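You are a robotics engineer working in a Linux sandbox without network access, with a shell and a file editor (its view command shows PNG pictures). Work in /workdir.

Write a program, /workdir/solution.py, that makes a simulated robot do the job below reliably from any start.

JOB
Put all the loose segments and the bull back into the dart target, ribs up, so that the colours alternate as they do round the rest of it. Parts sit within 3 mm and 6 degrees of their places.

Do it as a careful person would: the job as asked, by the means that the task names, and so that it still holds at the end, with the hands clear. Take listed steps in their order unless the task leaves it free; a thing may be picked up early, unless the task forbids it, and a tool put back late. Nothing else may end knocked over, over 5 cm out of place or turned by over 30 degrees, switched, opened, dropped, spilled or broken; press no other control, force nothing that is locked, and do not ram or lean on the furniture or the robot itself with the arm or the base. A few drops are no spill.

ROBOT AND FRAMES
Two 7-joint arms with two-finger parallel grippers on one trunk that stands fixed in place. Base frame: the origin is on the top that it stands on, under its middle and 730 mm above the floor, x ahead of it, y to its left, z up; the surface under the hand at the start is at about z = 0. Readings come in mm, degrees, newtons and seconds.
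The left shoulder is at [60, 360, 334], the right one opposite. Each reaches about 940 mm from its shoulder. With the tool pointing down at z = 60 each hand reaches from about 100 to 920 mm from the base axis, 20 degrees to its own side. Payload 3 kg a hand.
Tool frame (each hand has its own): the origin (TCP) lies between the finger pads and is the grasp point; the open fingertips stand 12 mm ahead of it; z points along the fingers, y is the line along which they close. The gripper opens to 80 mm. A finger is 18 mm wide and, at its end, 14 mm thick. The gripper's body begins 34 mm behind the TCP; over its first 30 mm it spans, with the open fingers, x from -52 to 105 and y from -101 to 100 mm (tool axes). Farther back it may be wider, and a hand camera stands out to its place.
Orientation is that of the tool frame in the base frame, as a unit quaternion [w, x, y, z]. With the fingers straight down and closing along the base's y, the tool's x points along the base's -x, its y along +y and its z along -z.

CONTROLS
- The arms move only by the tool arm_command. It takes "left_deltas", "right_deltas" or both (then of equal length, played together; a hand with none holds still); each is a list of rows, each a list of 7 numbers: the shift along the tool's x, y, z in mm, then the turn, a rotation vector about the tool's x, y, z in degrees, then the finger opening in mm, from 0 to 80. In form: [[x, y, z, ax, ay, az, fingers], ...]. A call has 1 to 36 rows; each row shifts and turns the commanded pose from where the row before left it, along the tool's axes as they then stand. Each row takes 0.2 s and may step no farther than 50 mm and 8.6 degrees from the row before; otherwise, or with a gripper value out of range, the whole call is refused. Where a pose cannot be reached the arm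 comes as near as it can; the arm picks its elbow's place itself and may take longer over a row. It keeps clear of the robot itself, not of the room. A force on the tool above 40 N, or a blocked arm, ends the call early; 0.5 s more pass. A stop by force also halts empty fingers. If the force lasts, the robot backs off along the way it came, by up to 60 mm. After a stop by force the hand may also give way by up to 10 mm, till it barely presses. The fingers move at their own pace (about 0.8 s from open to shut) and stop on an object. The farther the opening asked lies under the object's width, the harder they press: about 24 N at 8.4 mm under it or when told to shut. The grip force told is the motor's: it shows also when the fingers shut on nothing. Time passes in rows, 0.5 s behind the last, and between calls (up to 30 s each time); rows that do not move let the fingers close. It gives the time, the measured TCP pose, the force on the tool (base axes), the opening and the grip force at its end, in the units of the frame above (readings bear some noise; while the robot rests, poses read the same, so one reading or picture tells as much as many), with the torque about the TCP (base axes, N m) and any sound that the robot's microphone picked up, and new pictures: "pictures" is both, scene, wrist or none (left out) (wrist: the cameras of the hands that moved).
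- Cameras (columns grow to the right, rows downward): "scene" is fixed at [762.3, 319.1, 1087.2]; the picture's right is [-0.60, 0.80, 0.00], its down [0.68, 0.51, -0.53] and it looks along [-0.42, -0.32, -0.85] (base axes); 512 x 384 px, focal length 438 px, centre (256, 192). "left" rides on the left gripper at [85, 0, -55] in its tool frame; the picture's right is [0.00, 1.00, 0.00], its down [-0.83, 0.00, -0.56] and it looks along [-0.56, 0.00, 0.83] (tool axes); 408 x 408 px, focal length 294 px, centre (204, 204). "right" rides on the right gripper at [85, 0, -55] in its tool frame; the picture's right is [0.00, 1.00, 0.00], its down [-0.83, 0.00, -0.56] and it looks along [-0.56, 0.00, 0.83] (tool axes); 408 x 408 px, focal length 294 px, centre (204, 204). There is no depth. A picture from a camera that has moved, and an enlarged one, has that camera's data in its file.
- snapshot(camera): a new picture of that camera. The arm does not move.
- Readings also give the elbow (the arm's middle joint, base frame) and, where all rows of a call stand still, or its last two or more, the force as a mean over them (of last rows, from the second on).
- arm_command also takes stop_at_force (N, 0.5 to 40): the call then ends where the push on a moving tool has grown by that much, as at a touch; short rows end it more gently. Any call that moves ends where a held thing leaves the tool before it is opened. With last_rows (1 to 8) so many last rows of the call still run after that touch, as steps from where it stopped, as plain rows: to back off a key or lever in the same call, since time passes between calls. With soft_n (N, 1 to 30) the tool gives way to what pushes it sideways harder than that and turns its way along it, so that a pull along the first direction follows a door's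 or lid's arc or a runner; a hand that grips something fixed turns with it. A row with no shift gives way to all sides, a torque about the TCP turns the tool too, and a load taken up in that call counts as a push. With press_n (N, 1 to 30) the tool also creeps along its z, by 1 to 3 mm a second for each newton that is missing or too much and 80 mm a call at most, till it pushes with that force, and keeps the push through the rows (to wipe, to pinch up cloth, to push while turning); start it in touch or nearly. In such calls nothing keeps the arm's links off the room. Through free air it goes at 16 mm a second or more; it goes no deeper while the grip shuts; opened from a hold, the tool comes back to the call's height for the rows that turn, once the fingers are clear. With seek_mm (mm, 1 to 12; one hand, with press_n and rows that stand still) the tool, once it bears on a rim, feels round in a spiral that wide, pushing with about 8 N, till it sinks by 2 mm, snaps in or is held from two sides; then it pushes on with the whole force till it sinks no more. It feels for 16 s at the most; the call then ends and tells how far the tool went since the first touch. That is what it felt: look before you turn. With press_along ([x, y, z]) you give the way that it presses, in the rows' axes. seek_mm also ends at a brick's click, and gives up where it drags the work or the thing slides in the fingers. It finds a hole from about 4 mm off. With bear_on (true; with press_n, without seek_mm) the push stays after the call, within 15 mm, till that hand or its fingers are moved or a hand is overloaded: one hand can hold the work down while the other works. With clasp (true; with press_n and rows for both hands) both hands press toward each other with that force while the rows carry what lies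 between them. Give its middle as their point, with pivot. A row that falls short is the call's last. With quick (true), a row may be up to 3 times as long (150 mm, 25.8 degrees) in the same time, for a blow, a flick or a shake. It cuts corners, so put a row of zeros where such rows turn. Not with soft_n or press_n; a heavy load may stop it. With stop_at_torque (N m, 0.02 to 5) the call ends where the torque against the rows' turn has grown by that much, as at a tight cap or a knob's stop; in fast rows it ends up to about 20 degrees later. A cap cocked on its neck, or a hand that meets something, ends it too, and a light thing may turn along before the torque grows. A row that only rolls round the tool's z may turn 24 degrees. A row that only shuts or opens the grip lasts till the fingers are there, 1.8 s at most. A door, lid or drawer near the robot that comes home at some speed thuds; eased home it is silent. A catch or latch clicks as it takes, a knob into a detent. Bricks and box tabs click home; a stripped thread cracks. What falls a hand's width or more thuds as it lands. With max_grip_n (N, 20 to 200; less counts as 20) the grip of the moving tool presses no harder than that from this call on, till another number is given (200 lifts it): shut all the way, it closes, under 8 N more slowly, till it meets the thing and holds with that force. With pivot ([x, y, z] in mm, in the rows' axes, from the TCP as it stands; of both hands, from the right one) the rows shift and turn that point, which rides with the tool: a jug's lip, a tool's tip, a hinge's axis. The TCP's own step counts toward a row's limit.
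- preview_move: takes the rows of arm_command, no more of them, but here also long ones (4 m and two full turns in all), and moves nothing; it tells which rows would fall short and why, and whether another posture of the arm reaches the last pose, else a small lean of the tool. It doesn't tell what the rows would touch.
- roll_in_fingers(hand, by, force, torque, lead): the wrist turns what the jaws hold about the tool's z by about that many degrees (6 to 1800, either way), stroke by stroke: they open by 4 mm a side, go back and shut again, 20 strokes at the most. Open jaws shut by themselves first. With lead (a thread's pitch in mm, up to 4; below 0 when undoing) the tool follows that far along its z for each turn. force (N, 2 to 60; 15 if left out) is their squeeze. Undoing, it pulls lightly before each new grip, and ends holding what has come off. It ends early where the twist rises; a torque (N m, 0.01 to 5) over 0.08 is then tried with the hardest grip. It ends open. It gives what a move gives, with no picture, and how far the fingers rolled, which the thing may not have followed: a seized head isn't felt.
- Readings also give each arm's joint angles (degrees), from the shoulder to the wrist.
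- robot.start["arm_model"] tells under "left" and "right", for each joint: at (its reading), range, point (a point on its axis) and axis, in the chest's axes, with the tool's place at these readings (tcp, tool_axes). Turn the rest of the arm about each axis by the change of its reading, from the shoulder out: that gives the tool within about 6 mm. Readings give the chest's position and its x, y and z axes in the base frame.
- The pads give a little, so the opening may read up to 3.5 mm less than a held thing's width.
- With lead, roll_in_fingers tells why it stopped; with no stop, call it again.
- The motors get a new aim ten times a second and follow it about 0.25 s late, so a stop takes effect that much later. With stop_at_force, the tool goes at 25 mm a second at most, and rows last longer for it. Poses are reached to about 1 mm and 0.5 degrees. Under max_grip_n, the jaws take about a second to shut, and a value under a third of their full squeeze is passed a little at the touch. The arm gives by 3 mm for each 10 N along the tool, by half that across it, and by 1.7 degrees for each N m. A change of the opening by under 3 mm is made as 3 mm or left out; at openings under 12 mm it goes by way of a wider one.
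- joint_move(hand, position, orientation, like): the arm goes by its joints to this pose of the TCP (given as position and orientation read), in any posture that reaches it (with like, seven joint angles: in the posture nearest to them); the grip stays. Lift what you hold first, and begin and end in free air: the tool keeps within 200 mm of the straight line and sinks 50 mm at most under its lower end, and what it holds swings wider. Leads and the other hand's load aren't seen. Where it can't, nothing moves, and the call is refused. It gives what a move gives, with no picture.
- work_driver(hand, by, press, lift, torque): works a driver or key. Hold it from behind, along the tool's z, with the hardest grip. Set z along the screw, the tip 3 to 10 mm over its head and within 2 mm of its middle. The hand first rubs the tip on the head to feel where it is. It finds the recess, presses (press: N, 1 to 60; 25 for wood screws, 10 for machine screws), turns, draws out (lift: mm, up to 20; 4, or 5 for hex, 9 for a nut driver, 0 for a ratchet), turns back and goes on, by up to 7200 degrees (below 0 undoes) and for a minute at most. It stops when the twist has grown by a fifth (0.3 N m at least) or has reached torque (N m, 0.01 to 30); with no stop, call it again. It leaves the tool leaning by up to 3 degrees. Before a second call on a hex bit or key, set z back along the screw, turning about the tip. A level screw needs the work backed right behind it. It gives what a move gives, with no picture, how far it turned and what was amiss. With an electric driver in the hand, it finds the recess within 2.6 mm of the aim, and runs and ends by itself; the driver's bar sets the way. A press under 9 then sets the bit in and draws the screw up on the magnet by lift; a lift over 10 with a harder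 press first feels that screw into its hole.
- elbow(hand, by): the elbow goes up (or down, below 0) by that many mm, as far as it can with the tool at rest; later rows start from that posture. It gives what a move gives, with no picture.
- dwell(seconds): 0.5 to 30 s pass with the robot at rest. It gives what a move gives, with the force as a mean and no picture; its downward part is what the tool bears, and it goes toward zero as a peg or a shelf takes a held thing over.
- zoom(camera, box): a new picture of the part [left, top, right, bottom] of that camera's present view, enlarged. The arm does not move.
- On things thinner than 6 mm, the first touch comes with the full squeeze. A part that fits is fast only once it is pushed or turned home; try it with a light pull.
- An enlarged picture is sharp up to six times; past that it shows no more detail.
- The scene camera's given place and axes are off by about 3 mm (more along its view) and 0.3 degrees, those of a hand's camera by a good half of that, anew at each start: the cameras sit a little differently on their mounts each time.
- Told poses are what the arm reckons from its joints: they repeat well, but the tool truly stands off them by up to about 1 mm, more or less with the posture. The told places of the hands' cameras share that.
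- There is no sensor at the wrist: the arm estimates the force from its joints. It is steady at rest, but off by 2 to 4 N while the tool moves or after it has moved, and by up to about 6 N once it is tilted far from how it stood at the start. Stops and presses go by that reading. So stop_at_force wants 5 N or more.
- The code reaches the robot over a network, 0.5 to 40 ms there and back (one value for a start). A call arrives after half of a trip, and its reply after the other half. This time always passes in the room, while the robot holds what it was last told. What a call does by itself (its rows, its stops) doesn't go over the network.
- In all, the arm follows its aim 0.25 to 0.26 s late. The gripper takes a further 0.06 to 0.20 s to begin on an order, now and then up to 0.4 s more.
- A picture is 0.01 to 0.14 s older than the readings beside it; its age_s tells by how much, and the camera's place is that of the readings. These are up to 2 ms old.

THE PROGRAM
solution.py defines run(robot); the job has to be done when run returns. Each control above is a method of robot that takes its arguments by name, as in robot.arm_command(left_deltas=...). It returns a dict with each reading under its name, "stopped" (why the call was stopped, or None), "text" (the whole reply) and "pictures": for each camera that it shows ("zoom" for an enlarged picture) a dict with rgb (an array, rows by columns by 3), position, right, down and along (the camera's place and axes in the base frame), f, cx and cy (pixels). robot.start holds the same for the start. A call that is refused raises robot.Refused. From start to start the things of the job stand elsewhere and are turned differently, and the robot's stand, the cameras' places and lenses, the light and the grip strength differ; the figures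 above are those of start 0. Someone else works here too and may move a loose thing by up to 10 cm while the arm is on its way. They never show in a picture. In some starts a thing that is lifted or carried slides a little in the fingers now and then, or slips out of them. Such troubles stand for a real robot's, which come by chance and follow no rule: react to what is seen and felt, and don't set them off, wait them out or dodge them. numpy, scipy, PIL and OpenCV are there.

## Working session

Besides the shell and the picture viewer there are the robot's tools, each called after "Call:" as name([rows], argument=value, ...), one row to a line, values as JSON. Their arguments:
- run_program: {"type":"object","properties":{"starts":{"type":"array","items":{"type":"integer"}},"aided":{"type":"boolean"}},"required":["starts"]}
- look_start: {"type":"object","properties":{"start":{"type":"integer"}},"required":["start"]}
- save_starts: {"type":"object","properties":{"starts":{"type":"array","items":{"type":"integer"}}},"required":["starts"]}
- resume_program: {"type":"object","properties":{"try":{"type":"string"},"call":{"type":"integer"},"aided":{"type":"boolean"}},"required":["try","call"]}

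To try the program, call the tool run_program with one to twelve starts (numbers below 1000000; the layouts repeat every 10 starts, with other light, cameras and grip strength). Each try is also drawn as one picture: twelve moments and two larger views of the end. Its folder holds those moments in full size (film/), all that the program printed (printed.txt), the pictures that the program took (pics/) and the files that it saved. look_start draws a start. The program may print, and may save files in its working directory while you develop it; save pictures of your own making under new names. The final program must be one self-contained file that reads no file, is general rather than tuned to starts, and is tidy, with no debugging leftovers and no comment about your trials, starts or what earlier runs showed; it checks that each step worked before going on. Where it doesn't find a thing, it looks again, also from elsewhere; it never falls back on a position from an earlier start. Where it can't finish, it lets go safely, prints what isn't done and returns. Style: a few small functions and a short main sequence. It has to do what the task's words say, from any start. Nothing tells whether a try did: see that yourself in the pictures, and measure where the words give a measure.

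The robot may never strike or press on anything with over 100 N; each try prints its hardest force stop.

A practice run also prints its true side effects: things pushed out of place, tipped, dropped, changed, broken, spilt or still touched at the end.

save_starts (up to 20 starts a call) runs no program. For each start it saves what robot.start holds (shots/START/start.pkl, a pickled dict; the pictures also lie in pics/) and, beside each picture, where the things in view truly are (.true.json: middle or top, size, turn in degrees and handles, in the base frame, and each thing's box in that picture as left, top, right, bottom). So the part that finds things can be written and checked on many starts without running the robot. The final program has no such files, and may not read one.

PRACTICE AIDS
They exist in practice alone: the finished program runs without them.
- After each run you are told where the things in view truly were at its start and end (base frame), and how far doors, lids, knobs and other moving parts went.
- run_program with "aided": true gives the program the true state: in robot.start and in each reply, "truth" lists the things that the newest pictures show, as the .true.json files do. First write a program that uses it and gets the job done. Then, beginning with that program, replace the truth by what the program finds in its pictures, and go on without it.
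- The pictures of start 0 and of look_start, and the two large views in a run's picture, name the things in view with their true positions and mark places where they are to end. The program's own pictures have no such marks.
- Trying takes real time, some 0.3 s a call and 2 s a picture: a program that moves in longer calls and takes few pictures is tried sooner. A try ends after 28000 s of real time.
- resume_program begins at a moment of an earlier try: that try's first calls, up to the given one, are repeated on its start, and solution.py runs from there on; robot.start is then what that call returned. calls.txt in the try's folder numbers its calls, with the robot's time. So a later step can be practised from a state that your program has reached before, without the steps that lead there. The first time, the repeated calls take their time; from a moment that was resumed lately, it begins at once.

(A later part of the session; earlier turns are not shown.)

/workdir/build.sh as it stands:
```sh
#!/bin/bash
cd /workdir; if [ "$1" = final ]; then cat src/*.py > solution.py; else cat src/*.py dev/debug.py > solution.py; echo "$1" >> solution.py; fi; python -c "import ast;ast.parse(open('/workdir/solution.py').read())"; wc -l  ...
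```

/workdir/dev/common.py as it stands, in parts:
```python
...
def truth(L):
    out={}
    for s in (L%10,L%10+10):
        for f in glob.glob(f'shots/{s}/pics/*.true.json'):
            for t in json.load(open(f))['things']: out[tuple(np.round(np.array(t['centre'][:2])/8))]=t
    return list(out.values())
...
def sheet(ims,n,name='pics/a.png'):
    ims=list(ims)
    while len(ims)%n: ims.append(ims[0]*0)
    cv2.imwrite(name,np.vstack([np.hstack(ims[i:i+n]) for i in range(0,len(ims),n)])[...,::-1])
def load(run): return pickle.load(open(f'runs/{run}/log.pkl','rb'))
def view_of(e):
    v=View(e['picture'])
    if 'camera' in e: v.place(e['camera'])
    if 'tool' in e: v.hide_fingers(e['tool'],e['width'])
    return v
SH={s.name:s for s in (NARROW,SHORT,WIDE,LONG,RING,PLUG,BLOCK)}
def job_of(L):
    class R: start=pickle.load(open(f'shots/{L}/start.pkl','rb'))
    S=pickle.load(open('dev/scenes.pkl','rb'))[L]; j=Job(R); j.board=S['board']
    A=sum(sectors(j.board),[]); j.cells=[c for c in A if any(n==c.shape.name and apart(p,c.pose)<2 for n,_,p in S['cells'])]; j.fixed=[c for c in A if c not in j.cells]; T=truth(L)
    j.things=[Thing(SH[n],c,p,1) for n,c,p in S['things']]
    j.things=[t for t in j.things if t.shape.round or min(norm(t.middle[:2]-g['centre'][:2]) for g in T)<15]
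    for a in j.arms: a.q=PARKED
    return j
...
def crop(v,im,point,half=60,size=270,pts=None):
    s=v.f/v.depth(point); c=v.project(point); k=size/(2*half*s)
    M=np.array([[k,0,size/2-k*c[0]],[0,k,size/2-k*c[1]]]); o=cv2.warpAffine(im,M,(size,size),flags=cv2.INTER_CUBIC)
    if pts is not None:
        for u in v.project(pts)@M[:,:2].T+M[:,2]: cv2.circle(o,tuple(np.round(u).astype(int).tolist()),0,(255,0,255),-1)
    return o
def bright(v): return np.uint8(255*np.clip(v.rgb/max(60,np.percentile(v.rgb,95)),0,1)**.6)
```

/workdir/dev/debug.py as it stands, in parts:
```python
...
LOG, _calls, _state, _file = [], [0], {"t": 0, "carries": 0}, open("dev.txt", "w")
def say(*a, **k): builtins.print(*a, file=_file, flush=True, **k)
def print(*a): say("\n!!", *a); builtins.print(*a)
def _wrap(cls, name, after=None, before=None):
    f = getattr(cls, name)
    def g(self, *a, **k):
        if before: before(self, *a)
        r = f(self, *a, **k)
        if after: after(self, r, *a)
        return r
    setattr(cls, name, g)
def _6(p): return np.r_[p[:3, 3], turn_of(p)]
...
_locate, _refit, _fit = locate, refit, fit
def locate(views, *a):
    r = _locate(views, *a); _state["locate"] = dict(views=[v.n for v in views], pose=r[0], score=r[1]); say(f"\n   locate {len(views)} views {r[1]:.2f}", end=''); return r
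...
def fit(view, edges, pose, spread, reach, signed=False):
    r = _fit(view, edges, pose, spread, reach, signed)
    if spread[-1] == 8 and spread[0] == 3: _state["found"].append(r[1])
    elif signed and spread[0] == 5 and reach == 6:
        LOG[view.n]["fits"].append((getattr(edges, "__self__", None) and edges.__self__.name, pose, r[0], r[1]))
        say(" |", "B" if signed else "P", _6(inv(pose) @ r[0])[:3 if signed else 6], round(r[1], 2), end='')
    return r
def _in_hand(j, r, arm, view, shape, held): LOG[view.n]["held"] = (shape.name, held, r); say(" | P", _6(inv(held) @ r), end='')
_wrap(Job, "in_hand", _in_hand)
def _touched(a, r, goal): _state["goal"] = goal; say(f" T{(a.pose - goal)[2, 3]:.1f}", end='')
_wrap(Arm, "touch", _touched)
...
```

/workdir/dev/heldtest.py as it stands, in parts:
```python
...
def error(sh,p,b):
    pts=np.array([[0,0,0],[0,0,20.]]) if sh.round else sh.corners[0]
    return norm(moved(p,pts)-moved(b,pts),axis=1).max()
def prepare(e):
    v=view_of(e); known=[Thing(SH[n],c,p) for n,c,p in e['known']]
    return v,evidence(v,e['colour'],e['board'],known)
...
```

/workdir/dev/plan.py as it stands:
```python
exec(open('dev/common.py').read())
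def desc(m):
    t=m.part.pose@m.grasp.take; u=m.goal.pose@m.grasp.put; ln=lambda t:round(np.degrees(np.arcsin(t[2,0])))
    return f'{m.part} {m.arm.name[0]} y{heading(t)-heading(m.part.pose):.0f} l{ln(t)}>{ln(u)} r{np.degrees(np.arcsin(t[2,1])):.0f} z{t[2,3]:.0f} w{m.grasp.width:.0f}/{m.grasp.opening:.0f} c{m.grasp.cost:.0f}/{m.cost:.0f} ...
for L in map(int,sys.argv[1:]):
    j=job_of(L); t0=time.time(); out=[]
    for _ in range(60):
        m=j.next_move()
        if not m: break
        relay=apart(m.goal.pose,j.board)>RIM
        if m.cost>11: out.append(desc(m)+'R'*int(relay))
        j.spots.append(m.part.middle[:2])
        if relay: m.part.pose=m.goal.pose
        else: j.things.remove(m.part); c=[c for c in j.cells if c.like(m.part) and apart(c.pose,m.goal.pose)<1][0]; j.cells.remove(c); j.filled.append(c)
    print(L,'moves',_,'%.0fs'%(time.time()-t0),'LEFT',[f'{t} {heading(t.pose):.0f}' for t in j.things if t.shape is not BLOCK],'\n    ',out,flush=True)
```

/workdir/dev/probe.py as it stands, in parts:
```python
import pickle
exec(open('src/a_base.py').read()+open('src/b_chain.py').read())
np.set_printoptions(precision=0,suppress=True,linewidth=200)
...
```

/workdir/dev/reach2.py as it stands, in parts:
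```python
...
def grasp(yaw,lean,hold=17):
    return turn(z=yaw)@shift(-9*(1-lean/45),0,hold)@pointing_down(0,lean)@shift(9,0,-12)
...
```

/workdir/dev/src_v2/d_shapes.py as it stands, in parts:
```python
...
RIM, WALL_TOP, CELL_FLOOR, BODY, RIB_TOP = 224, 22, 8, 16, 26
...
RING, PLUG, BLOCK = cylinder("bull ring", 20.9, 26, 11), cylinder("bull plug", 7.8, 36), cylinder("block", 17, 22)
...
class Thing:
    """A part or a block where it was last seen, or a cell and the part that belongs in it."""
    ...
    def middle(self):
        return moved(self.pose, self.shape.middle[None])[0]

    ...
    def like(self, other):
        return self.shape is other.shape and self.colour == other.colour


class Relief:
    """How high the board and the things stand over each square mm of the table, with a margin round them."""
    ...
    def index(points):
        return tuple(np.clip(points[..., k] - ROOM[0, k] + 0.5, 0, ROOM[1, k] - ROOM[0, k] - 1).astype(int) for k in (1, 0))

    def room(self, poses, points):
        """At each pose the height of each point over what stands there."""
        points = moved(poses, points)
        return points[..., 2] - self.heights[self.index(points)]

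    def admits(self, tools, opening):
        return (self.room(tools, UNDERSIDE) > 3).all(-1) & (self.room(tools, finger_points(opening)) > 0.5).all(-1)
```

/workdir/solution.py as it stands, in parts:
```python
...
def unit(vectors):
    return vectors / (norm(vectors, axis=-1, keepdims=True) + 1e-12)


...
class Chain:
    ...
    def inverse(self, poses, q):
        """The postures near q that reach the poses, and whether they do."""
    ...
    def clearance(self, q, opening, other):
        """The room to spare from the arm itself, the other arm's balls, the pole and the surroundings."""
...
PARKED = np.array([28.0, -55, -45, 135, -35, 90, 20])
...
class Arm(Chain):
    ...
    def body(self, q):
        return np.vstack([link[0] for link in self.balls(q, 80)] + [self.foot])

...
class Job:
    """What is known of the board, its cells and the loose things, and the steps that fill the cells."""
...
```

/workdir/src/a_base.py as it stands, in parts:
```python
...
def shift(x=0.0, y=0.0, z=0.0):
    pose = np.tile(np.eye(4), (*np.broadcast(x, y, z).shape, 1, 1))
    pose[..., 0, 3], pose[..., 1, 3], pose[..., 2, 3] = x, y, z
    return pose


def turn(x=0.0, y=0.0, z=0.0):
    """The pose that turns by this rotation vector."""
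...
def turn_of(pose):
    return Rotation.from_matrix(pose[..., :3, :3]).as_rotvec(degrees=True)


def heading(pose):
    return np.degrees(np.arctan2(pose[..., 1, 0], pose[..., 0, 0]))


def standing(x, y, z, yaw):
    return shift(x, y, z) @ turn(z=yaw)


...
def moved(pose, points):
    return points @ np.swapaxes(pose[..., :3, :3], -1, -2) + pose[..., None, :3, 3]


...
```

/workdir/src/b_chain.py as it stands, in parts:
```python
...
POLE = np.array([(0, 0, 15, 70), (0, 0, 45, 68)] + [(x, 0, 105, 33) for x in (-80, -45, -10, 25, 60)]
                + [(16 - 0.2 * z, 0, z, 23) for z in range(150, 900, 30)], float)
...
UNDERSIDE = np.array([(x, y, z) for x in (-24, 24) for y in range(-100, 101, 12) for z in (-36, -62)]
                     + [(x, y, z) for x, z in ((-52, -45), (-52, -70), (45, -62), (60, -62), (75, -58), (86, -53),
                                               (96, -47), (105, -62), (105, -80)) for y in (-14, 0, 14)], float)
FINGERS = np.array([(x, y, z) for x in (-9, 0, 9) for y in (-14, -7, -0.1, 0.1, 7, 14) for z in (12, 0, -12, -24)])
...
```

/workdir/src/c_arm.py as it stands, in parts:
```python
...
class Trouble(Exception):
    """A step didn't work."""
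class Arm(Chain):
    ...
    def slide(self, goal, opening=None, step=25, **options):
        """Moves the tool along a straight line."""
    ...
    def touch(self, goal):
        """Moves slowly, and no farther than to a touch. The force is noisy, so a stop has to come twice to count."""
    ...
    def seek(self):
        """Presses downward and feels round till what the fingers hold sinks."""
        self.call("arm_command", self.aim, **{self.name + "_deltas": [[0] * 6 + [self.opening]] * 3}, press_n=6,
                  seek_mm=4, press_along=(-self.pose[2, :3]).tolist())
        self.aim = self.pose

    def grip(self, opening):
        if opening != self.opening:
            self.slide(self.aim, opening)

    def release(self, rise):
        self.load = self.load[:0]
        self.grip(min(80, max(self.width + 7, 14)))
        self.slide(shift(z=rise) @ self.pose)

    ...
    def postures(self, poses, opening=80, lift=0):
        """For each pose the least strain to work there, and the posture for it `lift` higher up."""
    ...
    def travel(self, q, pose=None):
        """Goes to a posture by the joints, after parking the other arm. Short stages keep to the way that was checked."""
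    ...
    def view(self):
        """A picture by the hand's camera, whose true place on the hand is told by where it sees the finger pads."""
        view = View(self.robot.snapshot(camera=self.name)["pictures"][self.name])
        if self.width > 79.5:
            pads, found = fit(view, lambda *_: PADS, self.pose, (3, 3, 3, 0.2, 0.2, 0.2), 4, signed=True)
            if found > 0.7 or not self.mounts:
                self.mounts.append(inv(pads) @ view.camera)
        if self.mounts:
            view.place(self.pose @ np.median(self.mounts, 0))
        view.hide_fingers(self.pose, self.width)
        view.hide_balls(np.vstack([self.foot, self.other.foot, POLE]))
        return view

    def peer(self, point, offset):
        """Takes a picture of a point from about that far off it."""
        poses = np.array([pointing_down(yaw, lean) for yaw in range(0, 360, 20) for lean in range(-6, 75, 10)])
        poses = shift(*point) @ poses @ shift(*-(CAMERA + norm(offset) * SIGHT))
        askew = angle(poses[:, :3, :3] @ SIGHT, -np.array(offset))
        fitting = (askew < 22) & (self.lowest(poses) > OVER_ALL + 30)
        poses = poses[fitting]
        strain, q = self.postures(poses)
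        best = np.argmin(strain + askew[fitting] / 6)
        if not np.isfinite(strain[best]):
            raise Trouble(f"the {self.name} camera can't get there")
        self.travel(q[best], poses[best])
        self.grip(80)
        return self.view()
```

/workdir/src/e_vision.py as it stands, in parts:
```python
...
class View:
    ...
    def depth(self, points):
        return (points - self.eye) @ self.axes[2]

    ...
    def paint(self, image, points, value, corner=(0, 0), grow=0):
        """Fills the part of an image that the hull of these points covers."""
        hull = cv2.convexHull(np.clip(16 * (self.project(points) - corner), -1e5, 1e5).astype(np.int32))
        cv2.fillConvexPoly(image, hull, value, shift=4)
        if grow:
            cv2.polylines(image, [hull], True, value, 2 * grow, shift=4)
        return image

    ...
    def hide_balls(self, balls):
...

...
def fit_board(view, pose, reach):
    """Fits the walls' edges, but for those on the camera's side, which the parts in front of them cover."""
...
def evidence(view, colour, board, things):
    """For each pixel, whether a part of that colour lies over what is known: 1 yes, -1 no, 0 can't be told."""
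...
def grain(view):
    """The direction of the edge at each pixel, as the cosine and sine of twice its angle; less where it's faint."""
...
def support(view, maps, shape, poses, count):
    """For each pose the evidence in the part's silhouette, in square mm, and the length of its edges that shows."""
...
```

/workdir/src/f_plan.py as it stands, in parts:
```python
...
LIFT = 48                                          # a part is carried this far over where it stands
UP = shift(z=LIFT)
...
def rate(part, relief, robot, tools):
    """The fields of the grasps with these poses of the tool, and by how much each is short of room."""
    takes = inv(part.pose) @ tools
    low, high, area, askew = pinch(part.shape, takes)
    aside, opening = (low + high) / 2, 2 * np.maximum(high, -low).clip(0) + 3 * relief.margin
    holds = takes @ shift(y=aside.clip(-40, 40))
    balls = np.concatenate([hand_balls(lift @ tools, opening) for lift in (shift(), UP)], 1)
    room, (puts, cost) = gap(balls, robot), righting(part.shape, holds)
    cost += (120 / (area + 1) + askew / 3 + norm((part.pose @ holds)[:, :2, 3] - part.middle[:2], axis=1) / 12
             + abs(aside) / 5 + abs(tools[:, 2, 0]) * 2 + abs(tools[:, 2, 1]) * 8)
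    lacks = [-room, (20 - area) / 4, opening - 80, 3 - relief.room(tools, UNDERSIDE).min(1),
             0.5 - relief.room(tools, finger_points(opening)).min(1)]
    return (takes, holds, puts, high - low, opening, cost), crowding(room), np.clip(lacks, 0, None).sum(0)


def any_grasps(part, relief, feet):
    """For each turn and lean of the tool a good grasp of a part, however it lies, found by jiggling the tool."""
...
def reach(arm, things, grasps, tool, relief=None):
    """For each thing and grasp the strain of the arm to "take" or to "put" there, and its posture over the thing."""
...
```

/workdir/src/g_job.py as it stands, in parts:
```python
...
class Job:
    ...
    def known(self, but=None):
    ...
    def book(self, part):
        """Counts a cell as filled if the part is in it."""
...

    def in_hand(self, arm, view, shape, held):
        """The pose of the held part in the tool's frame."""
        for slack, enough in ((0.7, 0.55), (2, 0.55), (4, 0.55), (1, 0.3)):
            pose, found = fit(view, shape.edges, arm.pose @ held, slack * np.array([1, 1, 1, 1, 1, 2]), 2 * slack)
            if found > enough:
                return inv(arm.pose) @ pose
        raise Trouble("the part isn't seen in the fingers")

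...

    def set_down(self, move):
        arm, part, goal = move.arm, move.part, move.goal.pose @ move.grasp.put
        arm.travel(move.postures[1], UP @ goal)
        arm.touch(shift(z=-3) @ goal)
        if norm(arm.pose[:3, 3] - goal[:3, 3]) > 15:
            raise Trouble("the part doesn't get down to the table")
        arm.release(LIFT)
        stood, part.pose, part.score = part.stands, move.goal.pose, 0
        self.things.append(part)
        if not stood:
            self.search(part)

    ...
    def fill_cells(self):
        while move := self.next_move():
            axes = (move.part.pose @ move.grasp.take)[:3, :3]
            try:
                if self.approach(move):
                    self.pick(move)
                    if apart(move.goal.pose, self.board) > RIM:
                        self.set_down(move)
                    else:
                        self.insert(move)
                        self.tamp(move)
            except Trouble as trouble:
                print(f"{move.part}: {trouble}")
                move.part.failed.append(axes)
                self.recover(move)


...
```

```bash
cd /workdir; python - <<'E'
def sub(f,a,b):
    s=open(f).read(); assert s.count(a)==1,(f,a,s.count(a)); open(f,'w').write(s.replace(a,b))
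sub('src/c_arm.py','''        view.hide_balls(np.vstack([self.foot, self.other.foot, POLE]))
        return view
''','''        return view
''')
sub('src/c_arm.py','''        self.grip(80)
        return self.view()
''','''        self.grip(80)
        view = self.view()
        view.hide_balls(np.vstack([self.foot, self.other.foot, POLE]))
        return view
''')
sub('src/e_vision.py','''def locate(views''','''def in_hand(view, image, shape, tool, held):
    """The pose of a held part in the tool's frame. It may have slid between the pads and turned about their axis."""
    x, z, tilt = np.mgrid[-7:8, -5:10, -8:9].reshape(3, -1)
    poses = tool @ shift(x, 0, z + 6) @ turn(y=3 * tilt) @ shift(z=-6) @ held
    fill, edges = support(view, [cv2.GaussianBlur(np.float32(map_), (0, 0), 1.4) for map_ in (image, grain(view))], shape, poses, 400)
    best = np.argmax((fill + 25 * edges) * (1 - 0.03 * norm([x, z, tilt], axis=0)))
    pose, found = fit(view, shape.edges, poses[best], (0.7, 0.7, 0.7, 0.7, 0.7, 1.4), 1.4)
    if found < 0.25:
        raise Trouble("the part isn't seen in the fingers")
    return inv(tool) @ pose


def locate(views''')
s=open('src/g_job.py').read()
a=s.index('    def in_hand(self'); b=s.index('    def set_down')
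s=s[:a]+'''    def look_at_held(self, arm, part, held):
        """The part's pose in the tool's frame, and a view of what lies beyond it."""
        view = arm.view()
        held = in_hand(view, evidence(view, part.colour, self.board, self.known()), part.shape, arm.pose, held)
        for corners in part.shape.corners:
            view.paint(view.free, moved(arm.pose @ held, corners), 0, grow=5)
        return held, view

    def insert(self, move):
        """Lowers the held part into its cell, as the hand's camera sees the two, and gives that place."""
        arm = move.arm
        held, _ = self.look_at_held(arm, move.part, inv(move.grasp.hold))
        arm.travel(move.postures[1], UP @ move.goal.pose @ move.grasp.put)
        for _ in range(2):
            held, view = self.look_at_held(arm, move.part, held)
            board, found = fit_board(view, self.board, 6)
            place = board @ inv(self.board) @ move.goal.pose
            goal = place @ inv(held)
            if found < 0.25 or not arm.slide(shift(z=30) @ goal):
                raise Trouble("the part can't be set over its cell")
            arm.touch(goal)
            if 2 < arm.pose[2, 3] - goal[2, 3] < BODY + 3:
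                arm.seek()
            if arm.pose[2, 3] - goal[2, 3] < 4:
                return standing(*place[:2, 3], CELL_FLOOR, heading(place))
            arm.slide(shift(z=goal[2, 3] + LIFT - arm.pose[2, 3]) @ arm.pose)
        raise Trouble("the part doesn't go into its cell")

    def tamp(self, move, place):
        """Lets go of a part in its cell and presses on it with shut fingers, to feel whether it's home."""
        arm, on_top = move.arm, shift(z=9) @ place @ move.grasp.put
        move.part.pose = move.goal.pose
        arm.release(18)
        arm.slide(shift(z=9) @ on_top)
        arm.grip(0)
        arm.touch(shift(z=-6) @ on_top)
        if abs(arm.pose[2, 3] - on_top[2, 3]) > 2.2:
            raise Trouble("the part isn't home")
        arm.slide(shift(z=LIFT - 9) @ on_top)
        self.book(move.part)

'''+s[b:]
s=s.replace('''                        self.insert(move)
                        self.tamp(move)
''','''                        self.tamp(move, self.insert(move))
''')
open('src/g_job.py','w').write(s)
sub('dev/debug.py','''def _in_hand(j, r, arm, view, shape, held): LOG[view.n]["held"] = (shape.name, held, r); say(" | P", _6(inv(held) @ r), end='')
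_wrap(Job, "in_hand", _in_hand)
''','''_in_hand = in_hand
def in_hand(view, image, shape, tool, held):
    r = _in_hand(view, image, shape, tool, held); LOG[view.n]["held"] = (shape.name, held, r); d = _6(inv(held) @ r)
    say(" | P" + " SLID" * int(norm(d[:3]) > 3 or norm(d[3:5]) > 4), d, end=''); return r
''')
E
cat > dev/t.py <<'E'
__name__='x'
exec(open('dev/heldtest.py').read())
ims=[]; last=None
for e in C:
    v,im=prepare(e); n,a,b=e['held']; sh=SH[n]
    try: h=in_hand(v,im,sh,e['tool'],a)
    except Trouble: print(e['id'],n,'not seen'); h=a
    d=inv(a)@h
    if error(sh,h,b)>2.2 or norm(d[:3,3])>3.5:
        print(e['id'],n,e['colour'],np.r_[(h-a)[:3,3],turn_of(h@inv(a))],error(sh,h,b))
        p=e['tool']@h; ims.append(crop(v,bright(v),moved(e['tool'],np.array([[0,0,15.]]))[0],45,330,moved(p,sh.edges(v,p)[0])))
sheet(ims,4)
E
python dev/t.py
```

```text
('018_start27', 53) bull plug red [-1.04 -0.19  2.19  0.38 -0.53 -0.1 ] 2.6740538742563396
('019_start23', 51) bull plug red [-2.3  -0.15  2.4  -0.15 -0.18  0.13] 3.032936977819048
('019_start24', 51) bull plug red [ 0.13  0.32  2.24 -0.48  2.82  0.13] 2.7697084652087303
('019_start28', 15) wide segment yellow [-0.47  0.04  4.47  0.26 -0.48  0.  ] 4.551344800559597
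('020_start20', 876) narrow segment black [-3.36 -0.41  1.92  0.3  -2.99  0.68] 3.101732159632332
('022_start28', 19) wide segment black [-1.69  0.06  3.23  0.06 -0.55 -0.5 ] 0.7349834410277827
('022_start28', 21) narrow segment yellow [-2.58 -0.24  1.22  0.25 -3.17  0.21] 2.4350043184696895
('022_start28', 25) narrow segment black [ 1.46  0.02  3.94 -0.36  0.07 -0.45] 5.726174049303557
('022_start28', 26) narrow segment black [ 4.83  0.02 -4.89  0.43  9.06  0.85] 8.52604569224109
('022_start28', 27) narrow segment black [ 4.63  0.91 -4.94  0.43  9.6   1.1 ] 5.190679689835546
```

View /workdir/pics/a.png

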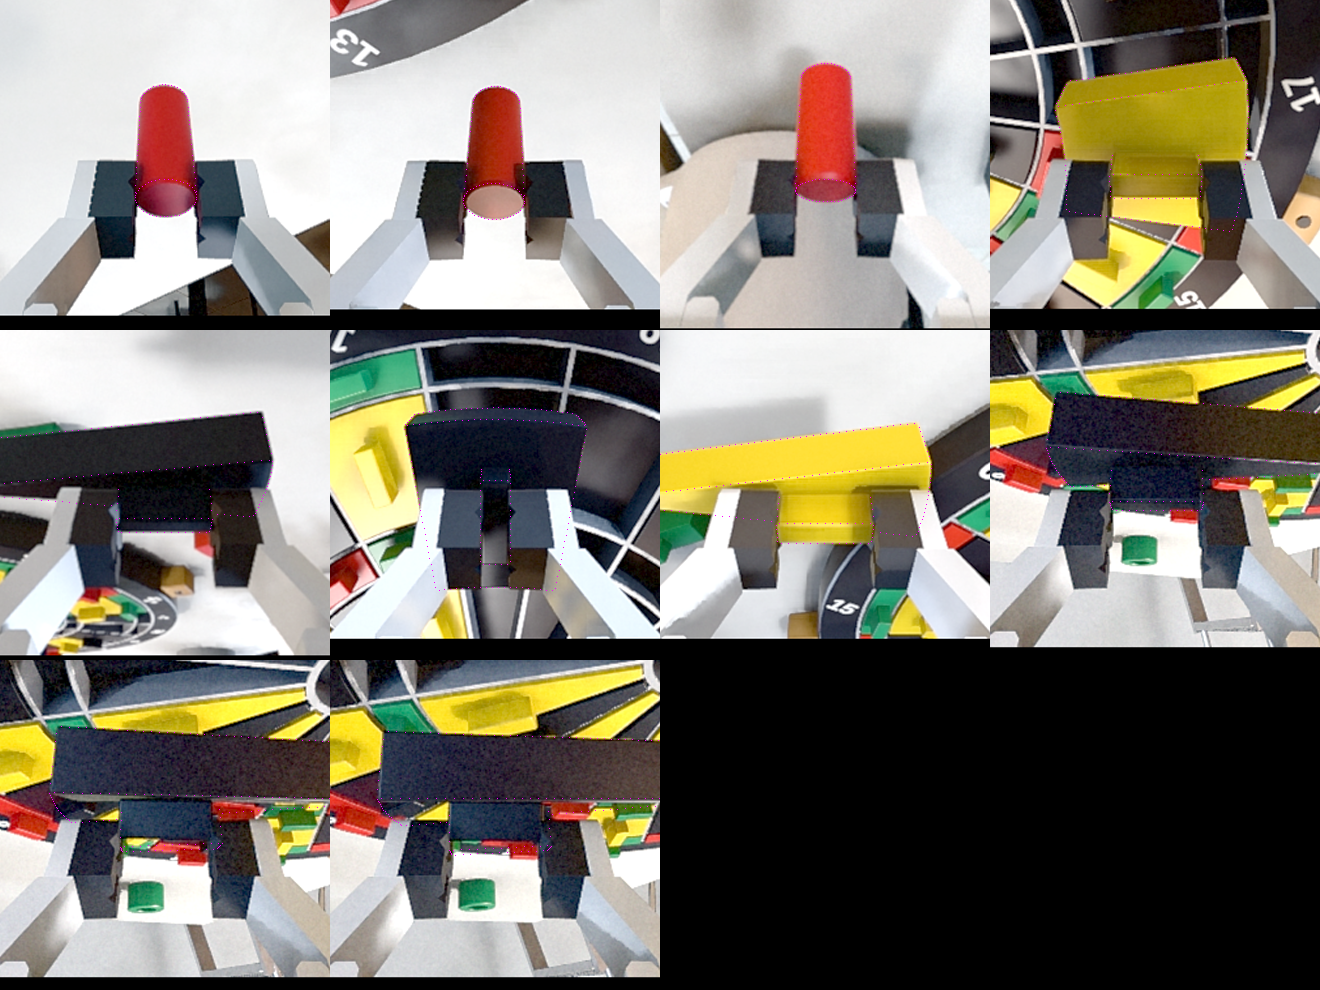

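```bash
cd /workdir; cat > dev/heldtest.py <<'E'
exec(open('dev/common.py').read())
C=pickle.load(open('dev/held.pkl','rb'))
D,X,A=np.mgrid[-3:10,-5:6,-8:9].reshape(3,-1)
def error(sh,p,b):
    pts=np.array([[0,0,0],[0,0,20.]]) if sh.round else sh.corners[0]
    return norm(moved(p,pts)-moved(b,pts),axis=1).max()
def prepare(e):
    v=view_of(e); known=[Thing(SH[n],c,p) for n,c,p in e['known']]
    return v,evidence(v,e['colour'],e['board'],known)
if __name__=='__main__':
  rng=np.random.default_rng(0); out=[]; t0=time.time()
  PAR=[(kd,k,d) for kd in (.02,.035) for k in (.03,.05) for d in (0,1,2)]
  for e in C[::2]+C[1::4]:
    if e['id'] in (('019_start28',15),('022_start28',25),('022_start28',26),('022_start28',27)): continue
    v,im=prepare(e); n,a,b=e['held']; sh=SH[n]; T=e['tool']; maps=[cv2.GaussianBlur(np.float32(m),(0,0),1.4) for m in (im,grain(v))]
    for pert in (0,1,2):
        P=inv(T)@shift(z=-rng.uniform(2,7))@T@shift(rng.normal(0,.5),0,6)@turn(y=rng.normal(0,1 if pert==1 else 10))@shift(z=-6)
        h=inv(P)@b if pert else a
        poses=shift(z=-D)@T@shift(X,0,6)@turn(y=3*A)@shift(z=-6)@h
        fill,edges=support(v,maps,sh,poses,400); er=[]; cache={}
        for kd,k,d in PAR:
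            i=np.argmax((fill+25*edges)*(1-kd*abs(D)-k*np.hypot(X,A))/v.depth(poses[:,:3,3])**d)
            if i not in cache:
                p,s=fit(v,sh.edges,poses[i],(.7,.7,.7,.7,.7,1.4),1.4); cache[i]=(error(sh,inv(T)@p,b),s)
            er.append(cache[i])
        out.append((e['id'],n,e['colour'],e['over'],pert,np.array(er)))
  pickle.dump(out,open('/tmp/ht.pkl','wb'))
  for i,par in enumerate(PAR):
    print(par,*[np.percentile([o[5][i,0] for o in out if o[4]==pert],[50,90,97,100]) for pert in (0,1,2)])
E
time python dev/heldtest.py
```

```text
(0.02, 0.03, 0) [0.18 1.08 1.7  2.96] [ 0.62  1.57  2.44 23.16] [ 0.8   2.66  6.59 23.  ]
(0.02, 0.03, 1) [0.17 1.   1.68 2.25] [ 0.63  1.65  2.8  23.16] [ 0.78  3.54 14.68 24.3 ]
(0.02, 0.03, 2) [0.16 0.96 1.68 2.25] [ 0.7   3.67  9.26 23.16] [ 0.83  5.41 17.51 24.3 ]
(0.02, 0.05, 0) [0.15 0.94 1.53 2.96] [0.59 1.29 1.85 2.81] [ 0.9   3.42 10.71 22.59]
(0.02, 0.05, 1) [0.14 0.89 1.53 2.96] [0.56 1.36 1.96 3.28] [ 0.93  4.19 11.32 23.45]
(0.02, 0.05, 2) [0.13 0.81 1.46 3.45] [ 0.57  1.65  2.45 18.79] [ 0.96  5.59 13.23 23.45]
(0.035, 0.03, 0) [0.15 1.03 1.7  2.25] [ 0.7   2.75  7.16 22.91] [ 0.86  5.24 11.59 22.59]
(0.035, 0.03, 1) [0.15 0.94 1.7  2.25] [ 0.8   5.31  9.5  23.16] [ 1.05  7.27 14.73 22.92]
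(0.035, 0.03, 2) [0.14 0.92 1.53 2.12] [ 0.94  7.69  9.56 23.16] [ 1.4   8.33 14.78 23.  ]
(0.035, 0.05, 0) [0.13 0.81 1.53 2.96] [0.6  1.47 2.02 6.99] [ 1.11  5.36 11.79 22.59]
(0.035, 0.05, 1) [0.13 0.76 1.36 1.91] [ 0.56  1.66  2.97 18.  ] [ 1.19  6.3  13.64 22.59]
(0.035, 0.05, 2) [0.13 0.78 1.4  1.91] [ 0.61  2.31  7.15 18.  ] [ 1.32  8.85 14.76 22.59]
real	1m46.503s
user	2m55.508s
sys	0m4.081s
```

```bash
cd /workdir; python - <<'E'
s=open('src/e_vision.py').read()
a=s.index('def in_hand('); b=s.index('    pose, found = fit(view, shape.edges, poses[best]')
s=s[:a]+'''def in_hand(view, image, shape, tool, held):
    """The pose of a held part in the tool's frame. It may have slid between the pads, most likely downward."""
    down, aside, tilt = np.mgrid[-3:10, -5:6, -8:9].reshape(3, -1)
    poses = shift(z=-down) @ tool @ shift(aside, 0, 6) @ turn(y=3 * tilt) @ shift(z=-6) @ held
    maps = [cv2.GaussianBlur(np.float32(each), (0, 0), 1.4) for each in (image, grain(view))]
    fill, edges = support(view, maps, shape, poses, 400)
    best = np.argmax((fill + 25 * edges) * (1 - 0.02 * abs(down) - 0.05 * np.hypot(aside, tilt)))
'''+s[b:]
open('src/e_vision.py','w').write(s)
E
export OMP_NUM_THREADS=1 OPENBLAS_NUM_THREADS=1; (python dev/plan.py 0 1 2 3 4 > /tmp/p1 2>&1 &  python dev/plan.py 5 6 7 8 9 > /tmp/p2 2>&1; wait); cat /tmp/p1 /tmp/p2; ./build.sh
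```

```text
0 moves 21 41s LEFT [] 
     ['red short ring segment at 143, -474 r y270 l50>50 r0 z16 w16/28 c5/15R']
1 moves 25 72s LEFT [] 
     ['yellow wide segment at 20, 108 r y-75 l34>34 r0 z16 w54/67 c10/16R', 'red long ring segment at 95, -478 r y2 l58>58 r-0 z31 w20/35 c8/20R']
2 moves 23 56s LEFT [] 
     []
3 moves 22 54s LEFT [] 
     ['yellow wide segment at 75, 153 r y90 l-10>-10 r0 z14 w52/79 c3/12R', 'red short ring segment at 204, -410 r y180 l46>46 r0 z17 w35/47 c4/13R']
4 moves 23 54s LEFT [] 
     []
5 moves 26 127s LEFT [] 
     ['green long ring segment at 184, 390 l y91 l51>50 r-1 z22 w16/33 c8/17R']
6 moves 20 77s LEFT ['red short ring segment at 176, -341 166'] 
     []
7 moves 25 84s LEFT [] 
     ['yellow wide segment at 59, 223 r y180 l50>50 r0 z32 w8/20 c6/11R', 'black narrow segment at 56, 120 r y-180 l54>54 r0 z19 w28/41 c7/11R', 'red long ring segment at 186, -583 r y90 l30>30 r-0 z16 w15/28 c3/12R', 'red short ring segment at 130, -485 r y180 l54>54 r0 z19 w35/47 c5/12R']
8 moves 23 72s LEFT [] 
     ['red long ring segment at 145, -448 r y90 l51>50 r-0 z15 w17/29 c6/14R', 'red short ring segment at 177, -281 l y-3 l-27>-26 r-0 z31 w20/41 c6/12R']
9 moves 23 50s LEFT [] 
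     []
1458 solution.py
```

```bash
cd /workdir; cat > dev/t.py <<'E'
exec(open('dev/common.py').read())
LOG=load('022_start26'); e=LOG[74]; n,c,was,now=e['refit']
T=shift(z=-48+1.2)@now@inv(was)@e['tool']; print(T)
P=moved(T,UNDERSIDE); R=norm(P[:,:2]-[400.5,-190.5],axis=1)
for u,p,r in sorted(zip(UNDERSIDE.tolist(),P,R),key=lambda x:x[1][2])[:10]: print(u,p,round(r))
print([ (t['name'],t['centre'],t['size']) for t in truth(6) if 'seg' not in t['name']])
E
python dev/t.py
```

```text
[[   0.79   -0.32   -0.52  187.49]
 [  -0.31   -0.95    0.11 -341.4 ]
 [  -0.53    0.07   -0.85   30.5 ]
 [   0.      0.      0.      1.  ]]
[96.0, -14.0, -47.0] [ 292.55 -362.56   18.85] 203
[96.0, 0.0, -47.0] [ 288.13 -375.8    19.87] 217
[96.0, 14.0, -47.0] [ 283.71 -389.05   20.88] 230
[105.0, -14.0, -62.0] [ 307.49 -366.93   26.83] 199
[105.0, 0.0, -62.0] [ 303.07 -380.17   27.85] 213
[105.0, 14.0, -62.0] [ 298.65 -393.42   28.86] 227
[86.0, -14.0, -53.0] [ 287.72 -360.15   29.19] 204
[86.0, 0.0, -53.0] [ 283.3  -373.4    30.21] 217
[86.0, 14.0, -53.0] [ 278.88 -386.64   31.22] 231
[75.0, -14.0, -58.0] [ 281.59 -357.34   39.21] 205
[]
```

```bash
cd /workdir; python - <<'E'
def sub(f,a,b):
    s=open(f).read(); assert s.count(a)==1,(f,a,s.count(a)); open(f,'w').write(s.replace(a,b))
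sub('src/b_chain.py','(96, -47)','(95, -48.5)')
sub('src/d_shapes.py','(self.room(tools, UNDERSIDE) > 3)','(self.room(tools, UNDERSIDE) > self.margin - 1)')
sub('src/f_plan.py','3 - relief.room(tools, UNDERSIDE).min(1),','relief.margin - 1 - relief.room(tools, UNDERSIDE).min(1),')
E
cat > dev/t.py <<'E'
exec(open('dev/common.py').read())
j=job_of(6)
p=[t for t in j.things if norm(t.middle[:2]-[176,-341])<15][0]
keep=[t for t in j.things if t.shape is BLOCK or t is p]
j.spots=[t.middle[:2] for t in j.things if t not in keep]
j.things=keep
c=[c for c in j.cells if c.like(p)][0]
j.filled=[x for x in j.cells if x is not c]; j.cells=[c]
for pose in (standing(177.6,-341,0,171),standing(177,-340,0,165),p.pose):
  p.pose=pose; print('pose',pose[:2,3],heading(pose))
  for seed in range(4):
    R=Relief(j.board,j.known(),2)
    G=any_grasps(p,R,np.vstack([a.foot for a in j.arms]))
    s=[reach(a,[p],G,'take',R)[0][0] if G else np.array([]) for a in j.arms]
    for i,g in enumerate(G):
        t=p.pose@g.take; print('   ',seed,t[:3,3],'x',t[:3,0],'y',t[:3,1],'w %.0f/%.0f c %.1f'%(g.width,g.opening,g.cost),s[0][i].round(1),s[1][i].round(1), moved(t,UNDERSIDE)[:,2].min().round(1))
E
python dev/t.py
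```

```text
pose [ 177.6 -341. ] 171.0
    0 [ 180.6  -324.51   36.81] x [-0.62 -0.09  0.78] y [-0.06  1.    0.07] w 21/61 c 18.2 4.6 inf 23.0
    0 [ 187.92 -340.31   30.59] x [ 0.79 -0.35 -0.5 ] y [-0.35 -0.93  0.1 ] w 20/34 c 15.2 4.6 inf 23.4
    0 [ 187.88 -339.31   29.9 ] x [ 0.79 -0.35 -0.49] y [-0.34 -0.93  0.12] w 21/36 c 14.9 4.5 inf 23.1
    1 [ 186.5  -316.46   35.35] x [ 0.85 -0.1  -0.53] y [-0.17 -0.98 -0.08] w 20/79 c 16.5 4.7 inf 25.3
    2 [ 187.43 -339.85   28.69] x [ 0.8  -0.36 -0.47] y [-0.31 -0.93  0.18] w 22/33 c 14.7 4.5 inf 23.0
    3 [ 186.84 -338.4    30.76] x [ 0.79 -0.35 -0.5 ] y [-0.33 -0.93  0.13] w 20/36 c 15.0 4.6 inf 23.0
pose [ 177. -340.] 165.0
    0 [ 187.42 -335.49   28.81] x [ 0.81 -0.34 -0.48] y [-0.32 -0.94  0.13] w 21/40 c 12.8 4.6 inf 23.2
    1 [ 180.34 -363.38   32.02] x [-0.58  0.09  0.81] y [0.18 0.98 0.02] w 20/70 c 14.8 inf 5.8 15.9
    1 [ 187.11 -342.63   29.9 ] x [ 0.76 -0.44 -0.48] y [-0.42 -0.89  0.15] w 20/28 c 15.9 4.7 inf 24.5
    1 [ 188.92 -339.47   28.63] x [ 0.82 -0.31 -0.49] y [-0.3  -0.95  0.11] w 20/33 c 12.4 4.6 inf 23.1
    2 [ 184.23 -319.67   37.2 ] x [-0.63 -0.01  0.78] y [0.1  0.99 0.1 ] w 21/72 c 18.3 4.5 inf 23.4
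    3 [ 187.43 -342.23   29.79] x [ 0.76 -0.44 -0.48] y [-0.42 -0.89  0.15] w 20/29 c 16.0 4.6 inf 24.4
pose [ 175.63 -340.72] 165.78609613485477
    0 [ 188.5  -337.34   29.15] x [ 0.81 -0.33 -0.49] y [-0.32 -0.94  0.1 ] w 20/40 c 13.9 4.6 inf 23.4
```

```bash
cd /workdir; cat dev/probe.py | head -50; cat dev/footfit.py | head -40; grep -n "" runs/022_start26/calls.txt | sed -n 540,552p
```

```text
import pickle
exec(open('src/a_base.py').read()+open('src/b_chain.py').read())
np.set_printoptions(precision=0,suppress=True,linewidth=200)
d=pickle.load(open('shots/0/start.pkl','rb')); F=Chain(d,'right').foot
groups={'old':HAND,'corner':np.array([(x,y,z,0) for x in(-30,30) for y in(-101,101) for z in(-34,-100)],float),
'box':np.array([(-52,y,z,0) for y in(-20,20) for z in(-40,-75)],float),'fing':np.array([(x,y,z,0) for x in(-9,9) for y in(-24,24) for z in(12,-20)],float),
'cam':np.array([(105,y,z,0) for y in(-20,20) for z in(-45,-70)],float)}
for h,az,dh,lean,op,r,G,q,txt in pickle.load(open('runs/010_start0/probe.pkl','rb')):
    print(h,az,dh,lean,r,{k:int(gap(np.c_[moved(G,g[:,:3]),g[:,3]],F)) for k,g in groups.items()})
exec(open('dev/common.py').read())
from scipy.optimize import least_squares
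D=[d for d in pickle.load(open('runs/015_start0/probe.pkl','rb')) if d['c'][1] and 0<d['k']<34 and 'meet' in d['txt']]
T=np.array([shift(*(d['short']-.0)*arc(1,d['az'],d['az'],1)[0],0)@d['T'] for d in D]); T[:,:2,3]-=(60,-360); op=np.array([d['op'] for d in D])
names='bx by bz br b2z cx cy cz cr c2z kx ky kz kr k2x k2z fx fy fr r0 r50 r95 r140 r200 r280 px py pz pr x0 x50 x95'.split()
p0=np.array([8,85,-55,20,-90, -47,13,-50,5,-70, 95,12,-58,4,80,-75, 5,7,5, 74,68,62,57,57,57, -50,42,25,55,0,0,0.]);
def model(p):
    P=dict(zip(names,p)); g=type('P',(),P)
    H=[(s*g.bx,y*g.by,z,g.br) for s in(-1,1) for y in np.linspace(-1,1,7) for z in (g.bz,g.b2z)]+[(g.cx,s*g.cy,z,g.cr) for s in(-1,0,1) for z in (g.cz,g.c2z)]+[(x,s*g.ky,z,g.kr) for s in (-1,0,1) for x,z in((g.kx,g.kz),(g.k2x,g.k2z))]+[(0, y, -125, 28) for y in (-68, 68)] + [(0, 0, -z, 46) for z in (120, 160, 200, 245)]
    H=np.tile(np.array(H),(len(D),1,1)); F=np.array([[(a*g.fx,s*(o/2+g.fy),7,g.fr) for a in(-1,1) for s in(-1,1)] for o in op]); H=np.concatenate([H,F],1)
    H[...,:3]=moved(T,H[...,:3]); zs=np.arange(0,335,15.)
    O=np.r_[np.c_[np.interp(zs,[0,50,95,140],[g.x0,g.x50,g.x95,0]),0*zs,zs,np.interp(zs,[0,50,95,140,200,280],[g.r0,g.r50,g.r95,g.r140,g.r200,g.r280])],[(g.px,s*g.py,g.pz,g.pr) for s in(-1,1)]]
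    return H,O
res=lambda p:np.r_[gap(*model(p))-37,(p-p0)/6]
r=least_squares(res,p0,loss='soft_l1',f_scale=1.5,diff_step=None); e=res(r.x)[:len(D)]
print({n:round(v,1) for n,v in zip(names,r.x.tolist())}); print(np.percentile(e,[0,5,25,50,75,95,100]))
H,O=model(r.x)
for i in np.argsort(-abs(e))[:8]:
    g=norm(H[i][:,None,:3]-O[None,:,:3],axis=2)-H[i][:,None,3]-O[None,:,3]; a,b=np.unravel_index(g.argmin(),g.shape); d=D[i]
    print(round(e[i],1),d['arm'],*[round(d[k]) for k in('az','lean','roll','op')],round(d['yaw']-d['az'])%360,moved(inv(T[i]),H[i][a:a+1,:3]).round(),O[b].round())
540:540 850.2 s joint_move
541:541 851.6 s joint_move
542:542 853.0 s joint_move
543:543 853.0 s snapshot
544:544 867.1 s arm_command
545:545 868.0 s joint_move
546:546 868.0 s snapshot
547:547 869.0 s arm_command
548:548 872.9 s arm_command
549:549 874.0 s arm_command
550:550 874.9 s arm_command
551:551 875.9 s joint_move
552:552 877.7 s joint_move
```

```bash
cd /workdir; cat src/*.py > solution.py; cat >> solution.py <<'E'
def run(robot):
    np.set_printoptions(precision=1,suppress=True)
    j=Job(robot)
    def pose(p,x,y):
        T=shift(*p); x=unit(np.array(x)); y=np.array(y); y=unit(y-x*(x@y)); T[:3,:3]=np.c_[x,y,np.cross(x,y)]; return T
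    for T,op in ((pose([187.42,-335.49,28.81],[.81,-.34,-.48],[-.32,-.94,.13]),40),(pose([187.42,-340,28.81],[.9,-.05,-.44],[-.05,-1,0]),32),
              (pose([184.23,-319.67,37.2],[-.63,-.01,.78],[.1,.99,.1]),72),(pose([184.23,-341,30],[-.6,.1,.8],[.17,.98,0]),32),(pose([200,-341,30],[-.05,-1,0],[-1,.05,0]),32)):
      for arm in j.arms:
        for back in range(0,120,2):
            S=shift(x=back)@T; s,q=arm.postures(S[None],op,LIFT)
            if np.isfinite(s[0]): break
        else: print('none'); continue
        S=shift(x=8)@S; s,q=arm.postures(S[None],op,LIFT)
        try: arm.travel(q[0],UP@S)
        except Trouble as t: print(t); continue
        arm.grip(op)
        P=[arm.aim,S]+[shift(x=-k)@S for k in range(1,31)]; st=inv(P[:-1])@P[1:]
        rows=np.c_[st[:,:3,3],turn_of(st),np.full(len(st),op)].tolist()
        r=robot.preview_move(**{arm.name+'_deltas':rows})
        Q=arm.inverse(np.array(P[1:]),np.tile(arm.q,(31,1)))[0]
        print(arm.name,'back',back,'model room',arm.clearance(Q,op,arm.other.body(PARKED))[::5],'\n   ',r['text'][:420].replace('\n',' '))
E
```

```text
(no output)
```

Call:
resume_program(try="022_start26", call=547)

```text
start 26: the program ran to its end; ended at 960 s after 54 calls; force stops 0; side effects: none; picture: runs/024_start26/film.png
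truly, at the start (base frame, mm): narrow segment middle [414.0, 298.0, 13.0], turned -109.0 degrees; short ring segment middle [490.0, -569.0, 13.0], turned -12.0 degrees; wide segment middle [168.0, 164.0, 13.0], turned 23.0 degrees; long ring segment middle [332.0, 94.0, 13.0], turned -8.0 degrees; narrow segment middle [334.0, -545.0, 13.0], turned -45.0 degrees; short ring segment middle [177.0, -340.0, 13.0], turned 75.0 degrees; wide segment middle [485.0, -480.0, 13.0], turned -67.0 degrees; long ring segment middle [230.0, -544.0, 13.0], turned 5.0 degrees; narrow segment middle [510.0, 93.0, 13.0], turned -93.0 degrees; short ring segment middle [260.0, 99.0, 13.0], turned 150.0 degrees; wide segment middle [333.0, -632.0, 13.0], turned -76.0 degrees; long ring segment middle [279.0, -464.0, 13.0], turned 3.0 degrees; narrow segment middle [204.0, 298.0, 13.0], turned -105.0 degrees; short ring segment middle [121.0, 71.0, 13.0], turned 17.0 degrees; wide segment middle [121.0, -524.0, 13.0], turned 52.0 degrees; long ring segment middle [477.0, 198.0, 13.0], turned -36.0 degrees
truly, at the end (base frame, mm): narrow segment middle [343.0, -160.0, 21.0], turned 63.0 degrees; short ring segment middle [298.0, -138.0, 21.0], turned 63.0 degrees; wide segment middle [251.0, -214.0, 21.0], turned 99.0 degrees; long ring segment middle [232.0, -105.0, 21.0], turned 63.0 degrees; narrow segment middle [337.0, -180.0, 21.0], turned 81.0 degrees; short ring segment middle [177.0, -340.0, 13.0], turned 75.0 degrees; wide segment middle [251.0, -167.0, 21.0], turned 81.0 degrees; long ring segment middle [233.0, -275.0, 21.0], turned 117.0 degrees; narrow segment middle [336.0, -200.0, 21.0], turned 99.0 degrees; short ring segment middle [287.0, -207.0, 21.0], turned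 99.0 degrees; wide segment middle [266.0, -121.0, 21.0], turned 63.0 degrees; long ring segment middle [216.0, -219.0, 21.0], turned 99.0 degrees; narrow segment middle [342.0, -220.0, 21.0], turned 117.0 degrees; short ring segment middle [287.0, -173.0, 21.0], turned 81.0 degrees; wide segment middle [266.0, -259.0, 21.0], turned 117.0 degrees; long ring segment middle [214.0, -161.0, 21.0], turned 81.0 degrees
left back 0 model room [  8.    3.1  -1.8  -6.7 -11.6 -16.4 -21.3] 
    every row is in reach
right back 86 model room [93.  88.1 83.1 78.1 73.2 68.2 63.3] 
    every row is in reach
left back 8 model room [  9.8   4.8  -0.2  -5.2 -10.2 -15.2 -20.2] 
    every row is in reach
right back 100 model room [96.8 92.  87.1 82.1 77.2 72.2 67.3] 
    every row is in reach
left back 0 model room [  8.2   3.3  -1.7  -6.7 -11.6 -16.6 -21.5] 
    every row is in reach
right back 8 model room [ 16.2  11.2   6.2   1.3  -3.7  -8.7 -13.6] 
    every row is in reach
none
right back 0 model room [  9.    4.   -1.   -5.9 -10.9 -15.8 -20.8] 
    every row is in reach
left back 72 model room [  9.6   4.6  -0.3  -5.3 -10.3 -15.2 -20.2] 
    every row is in reach
none
```

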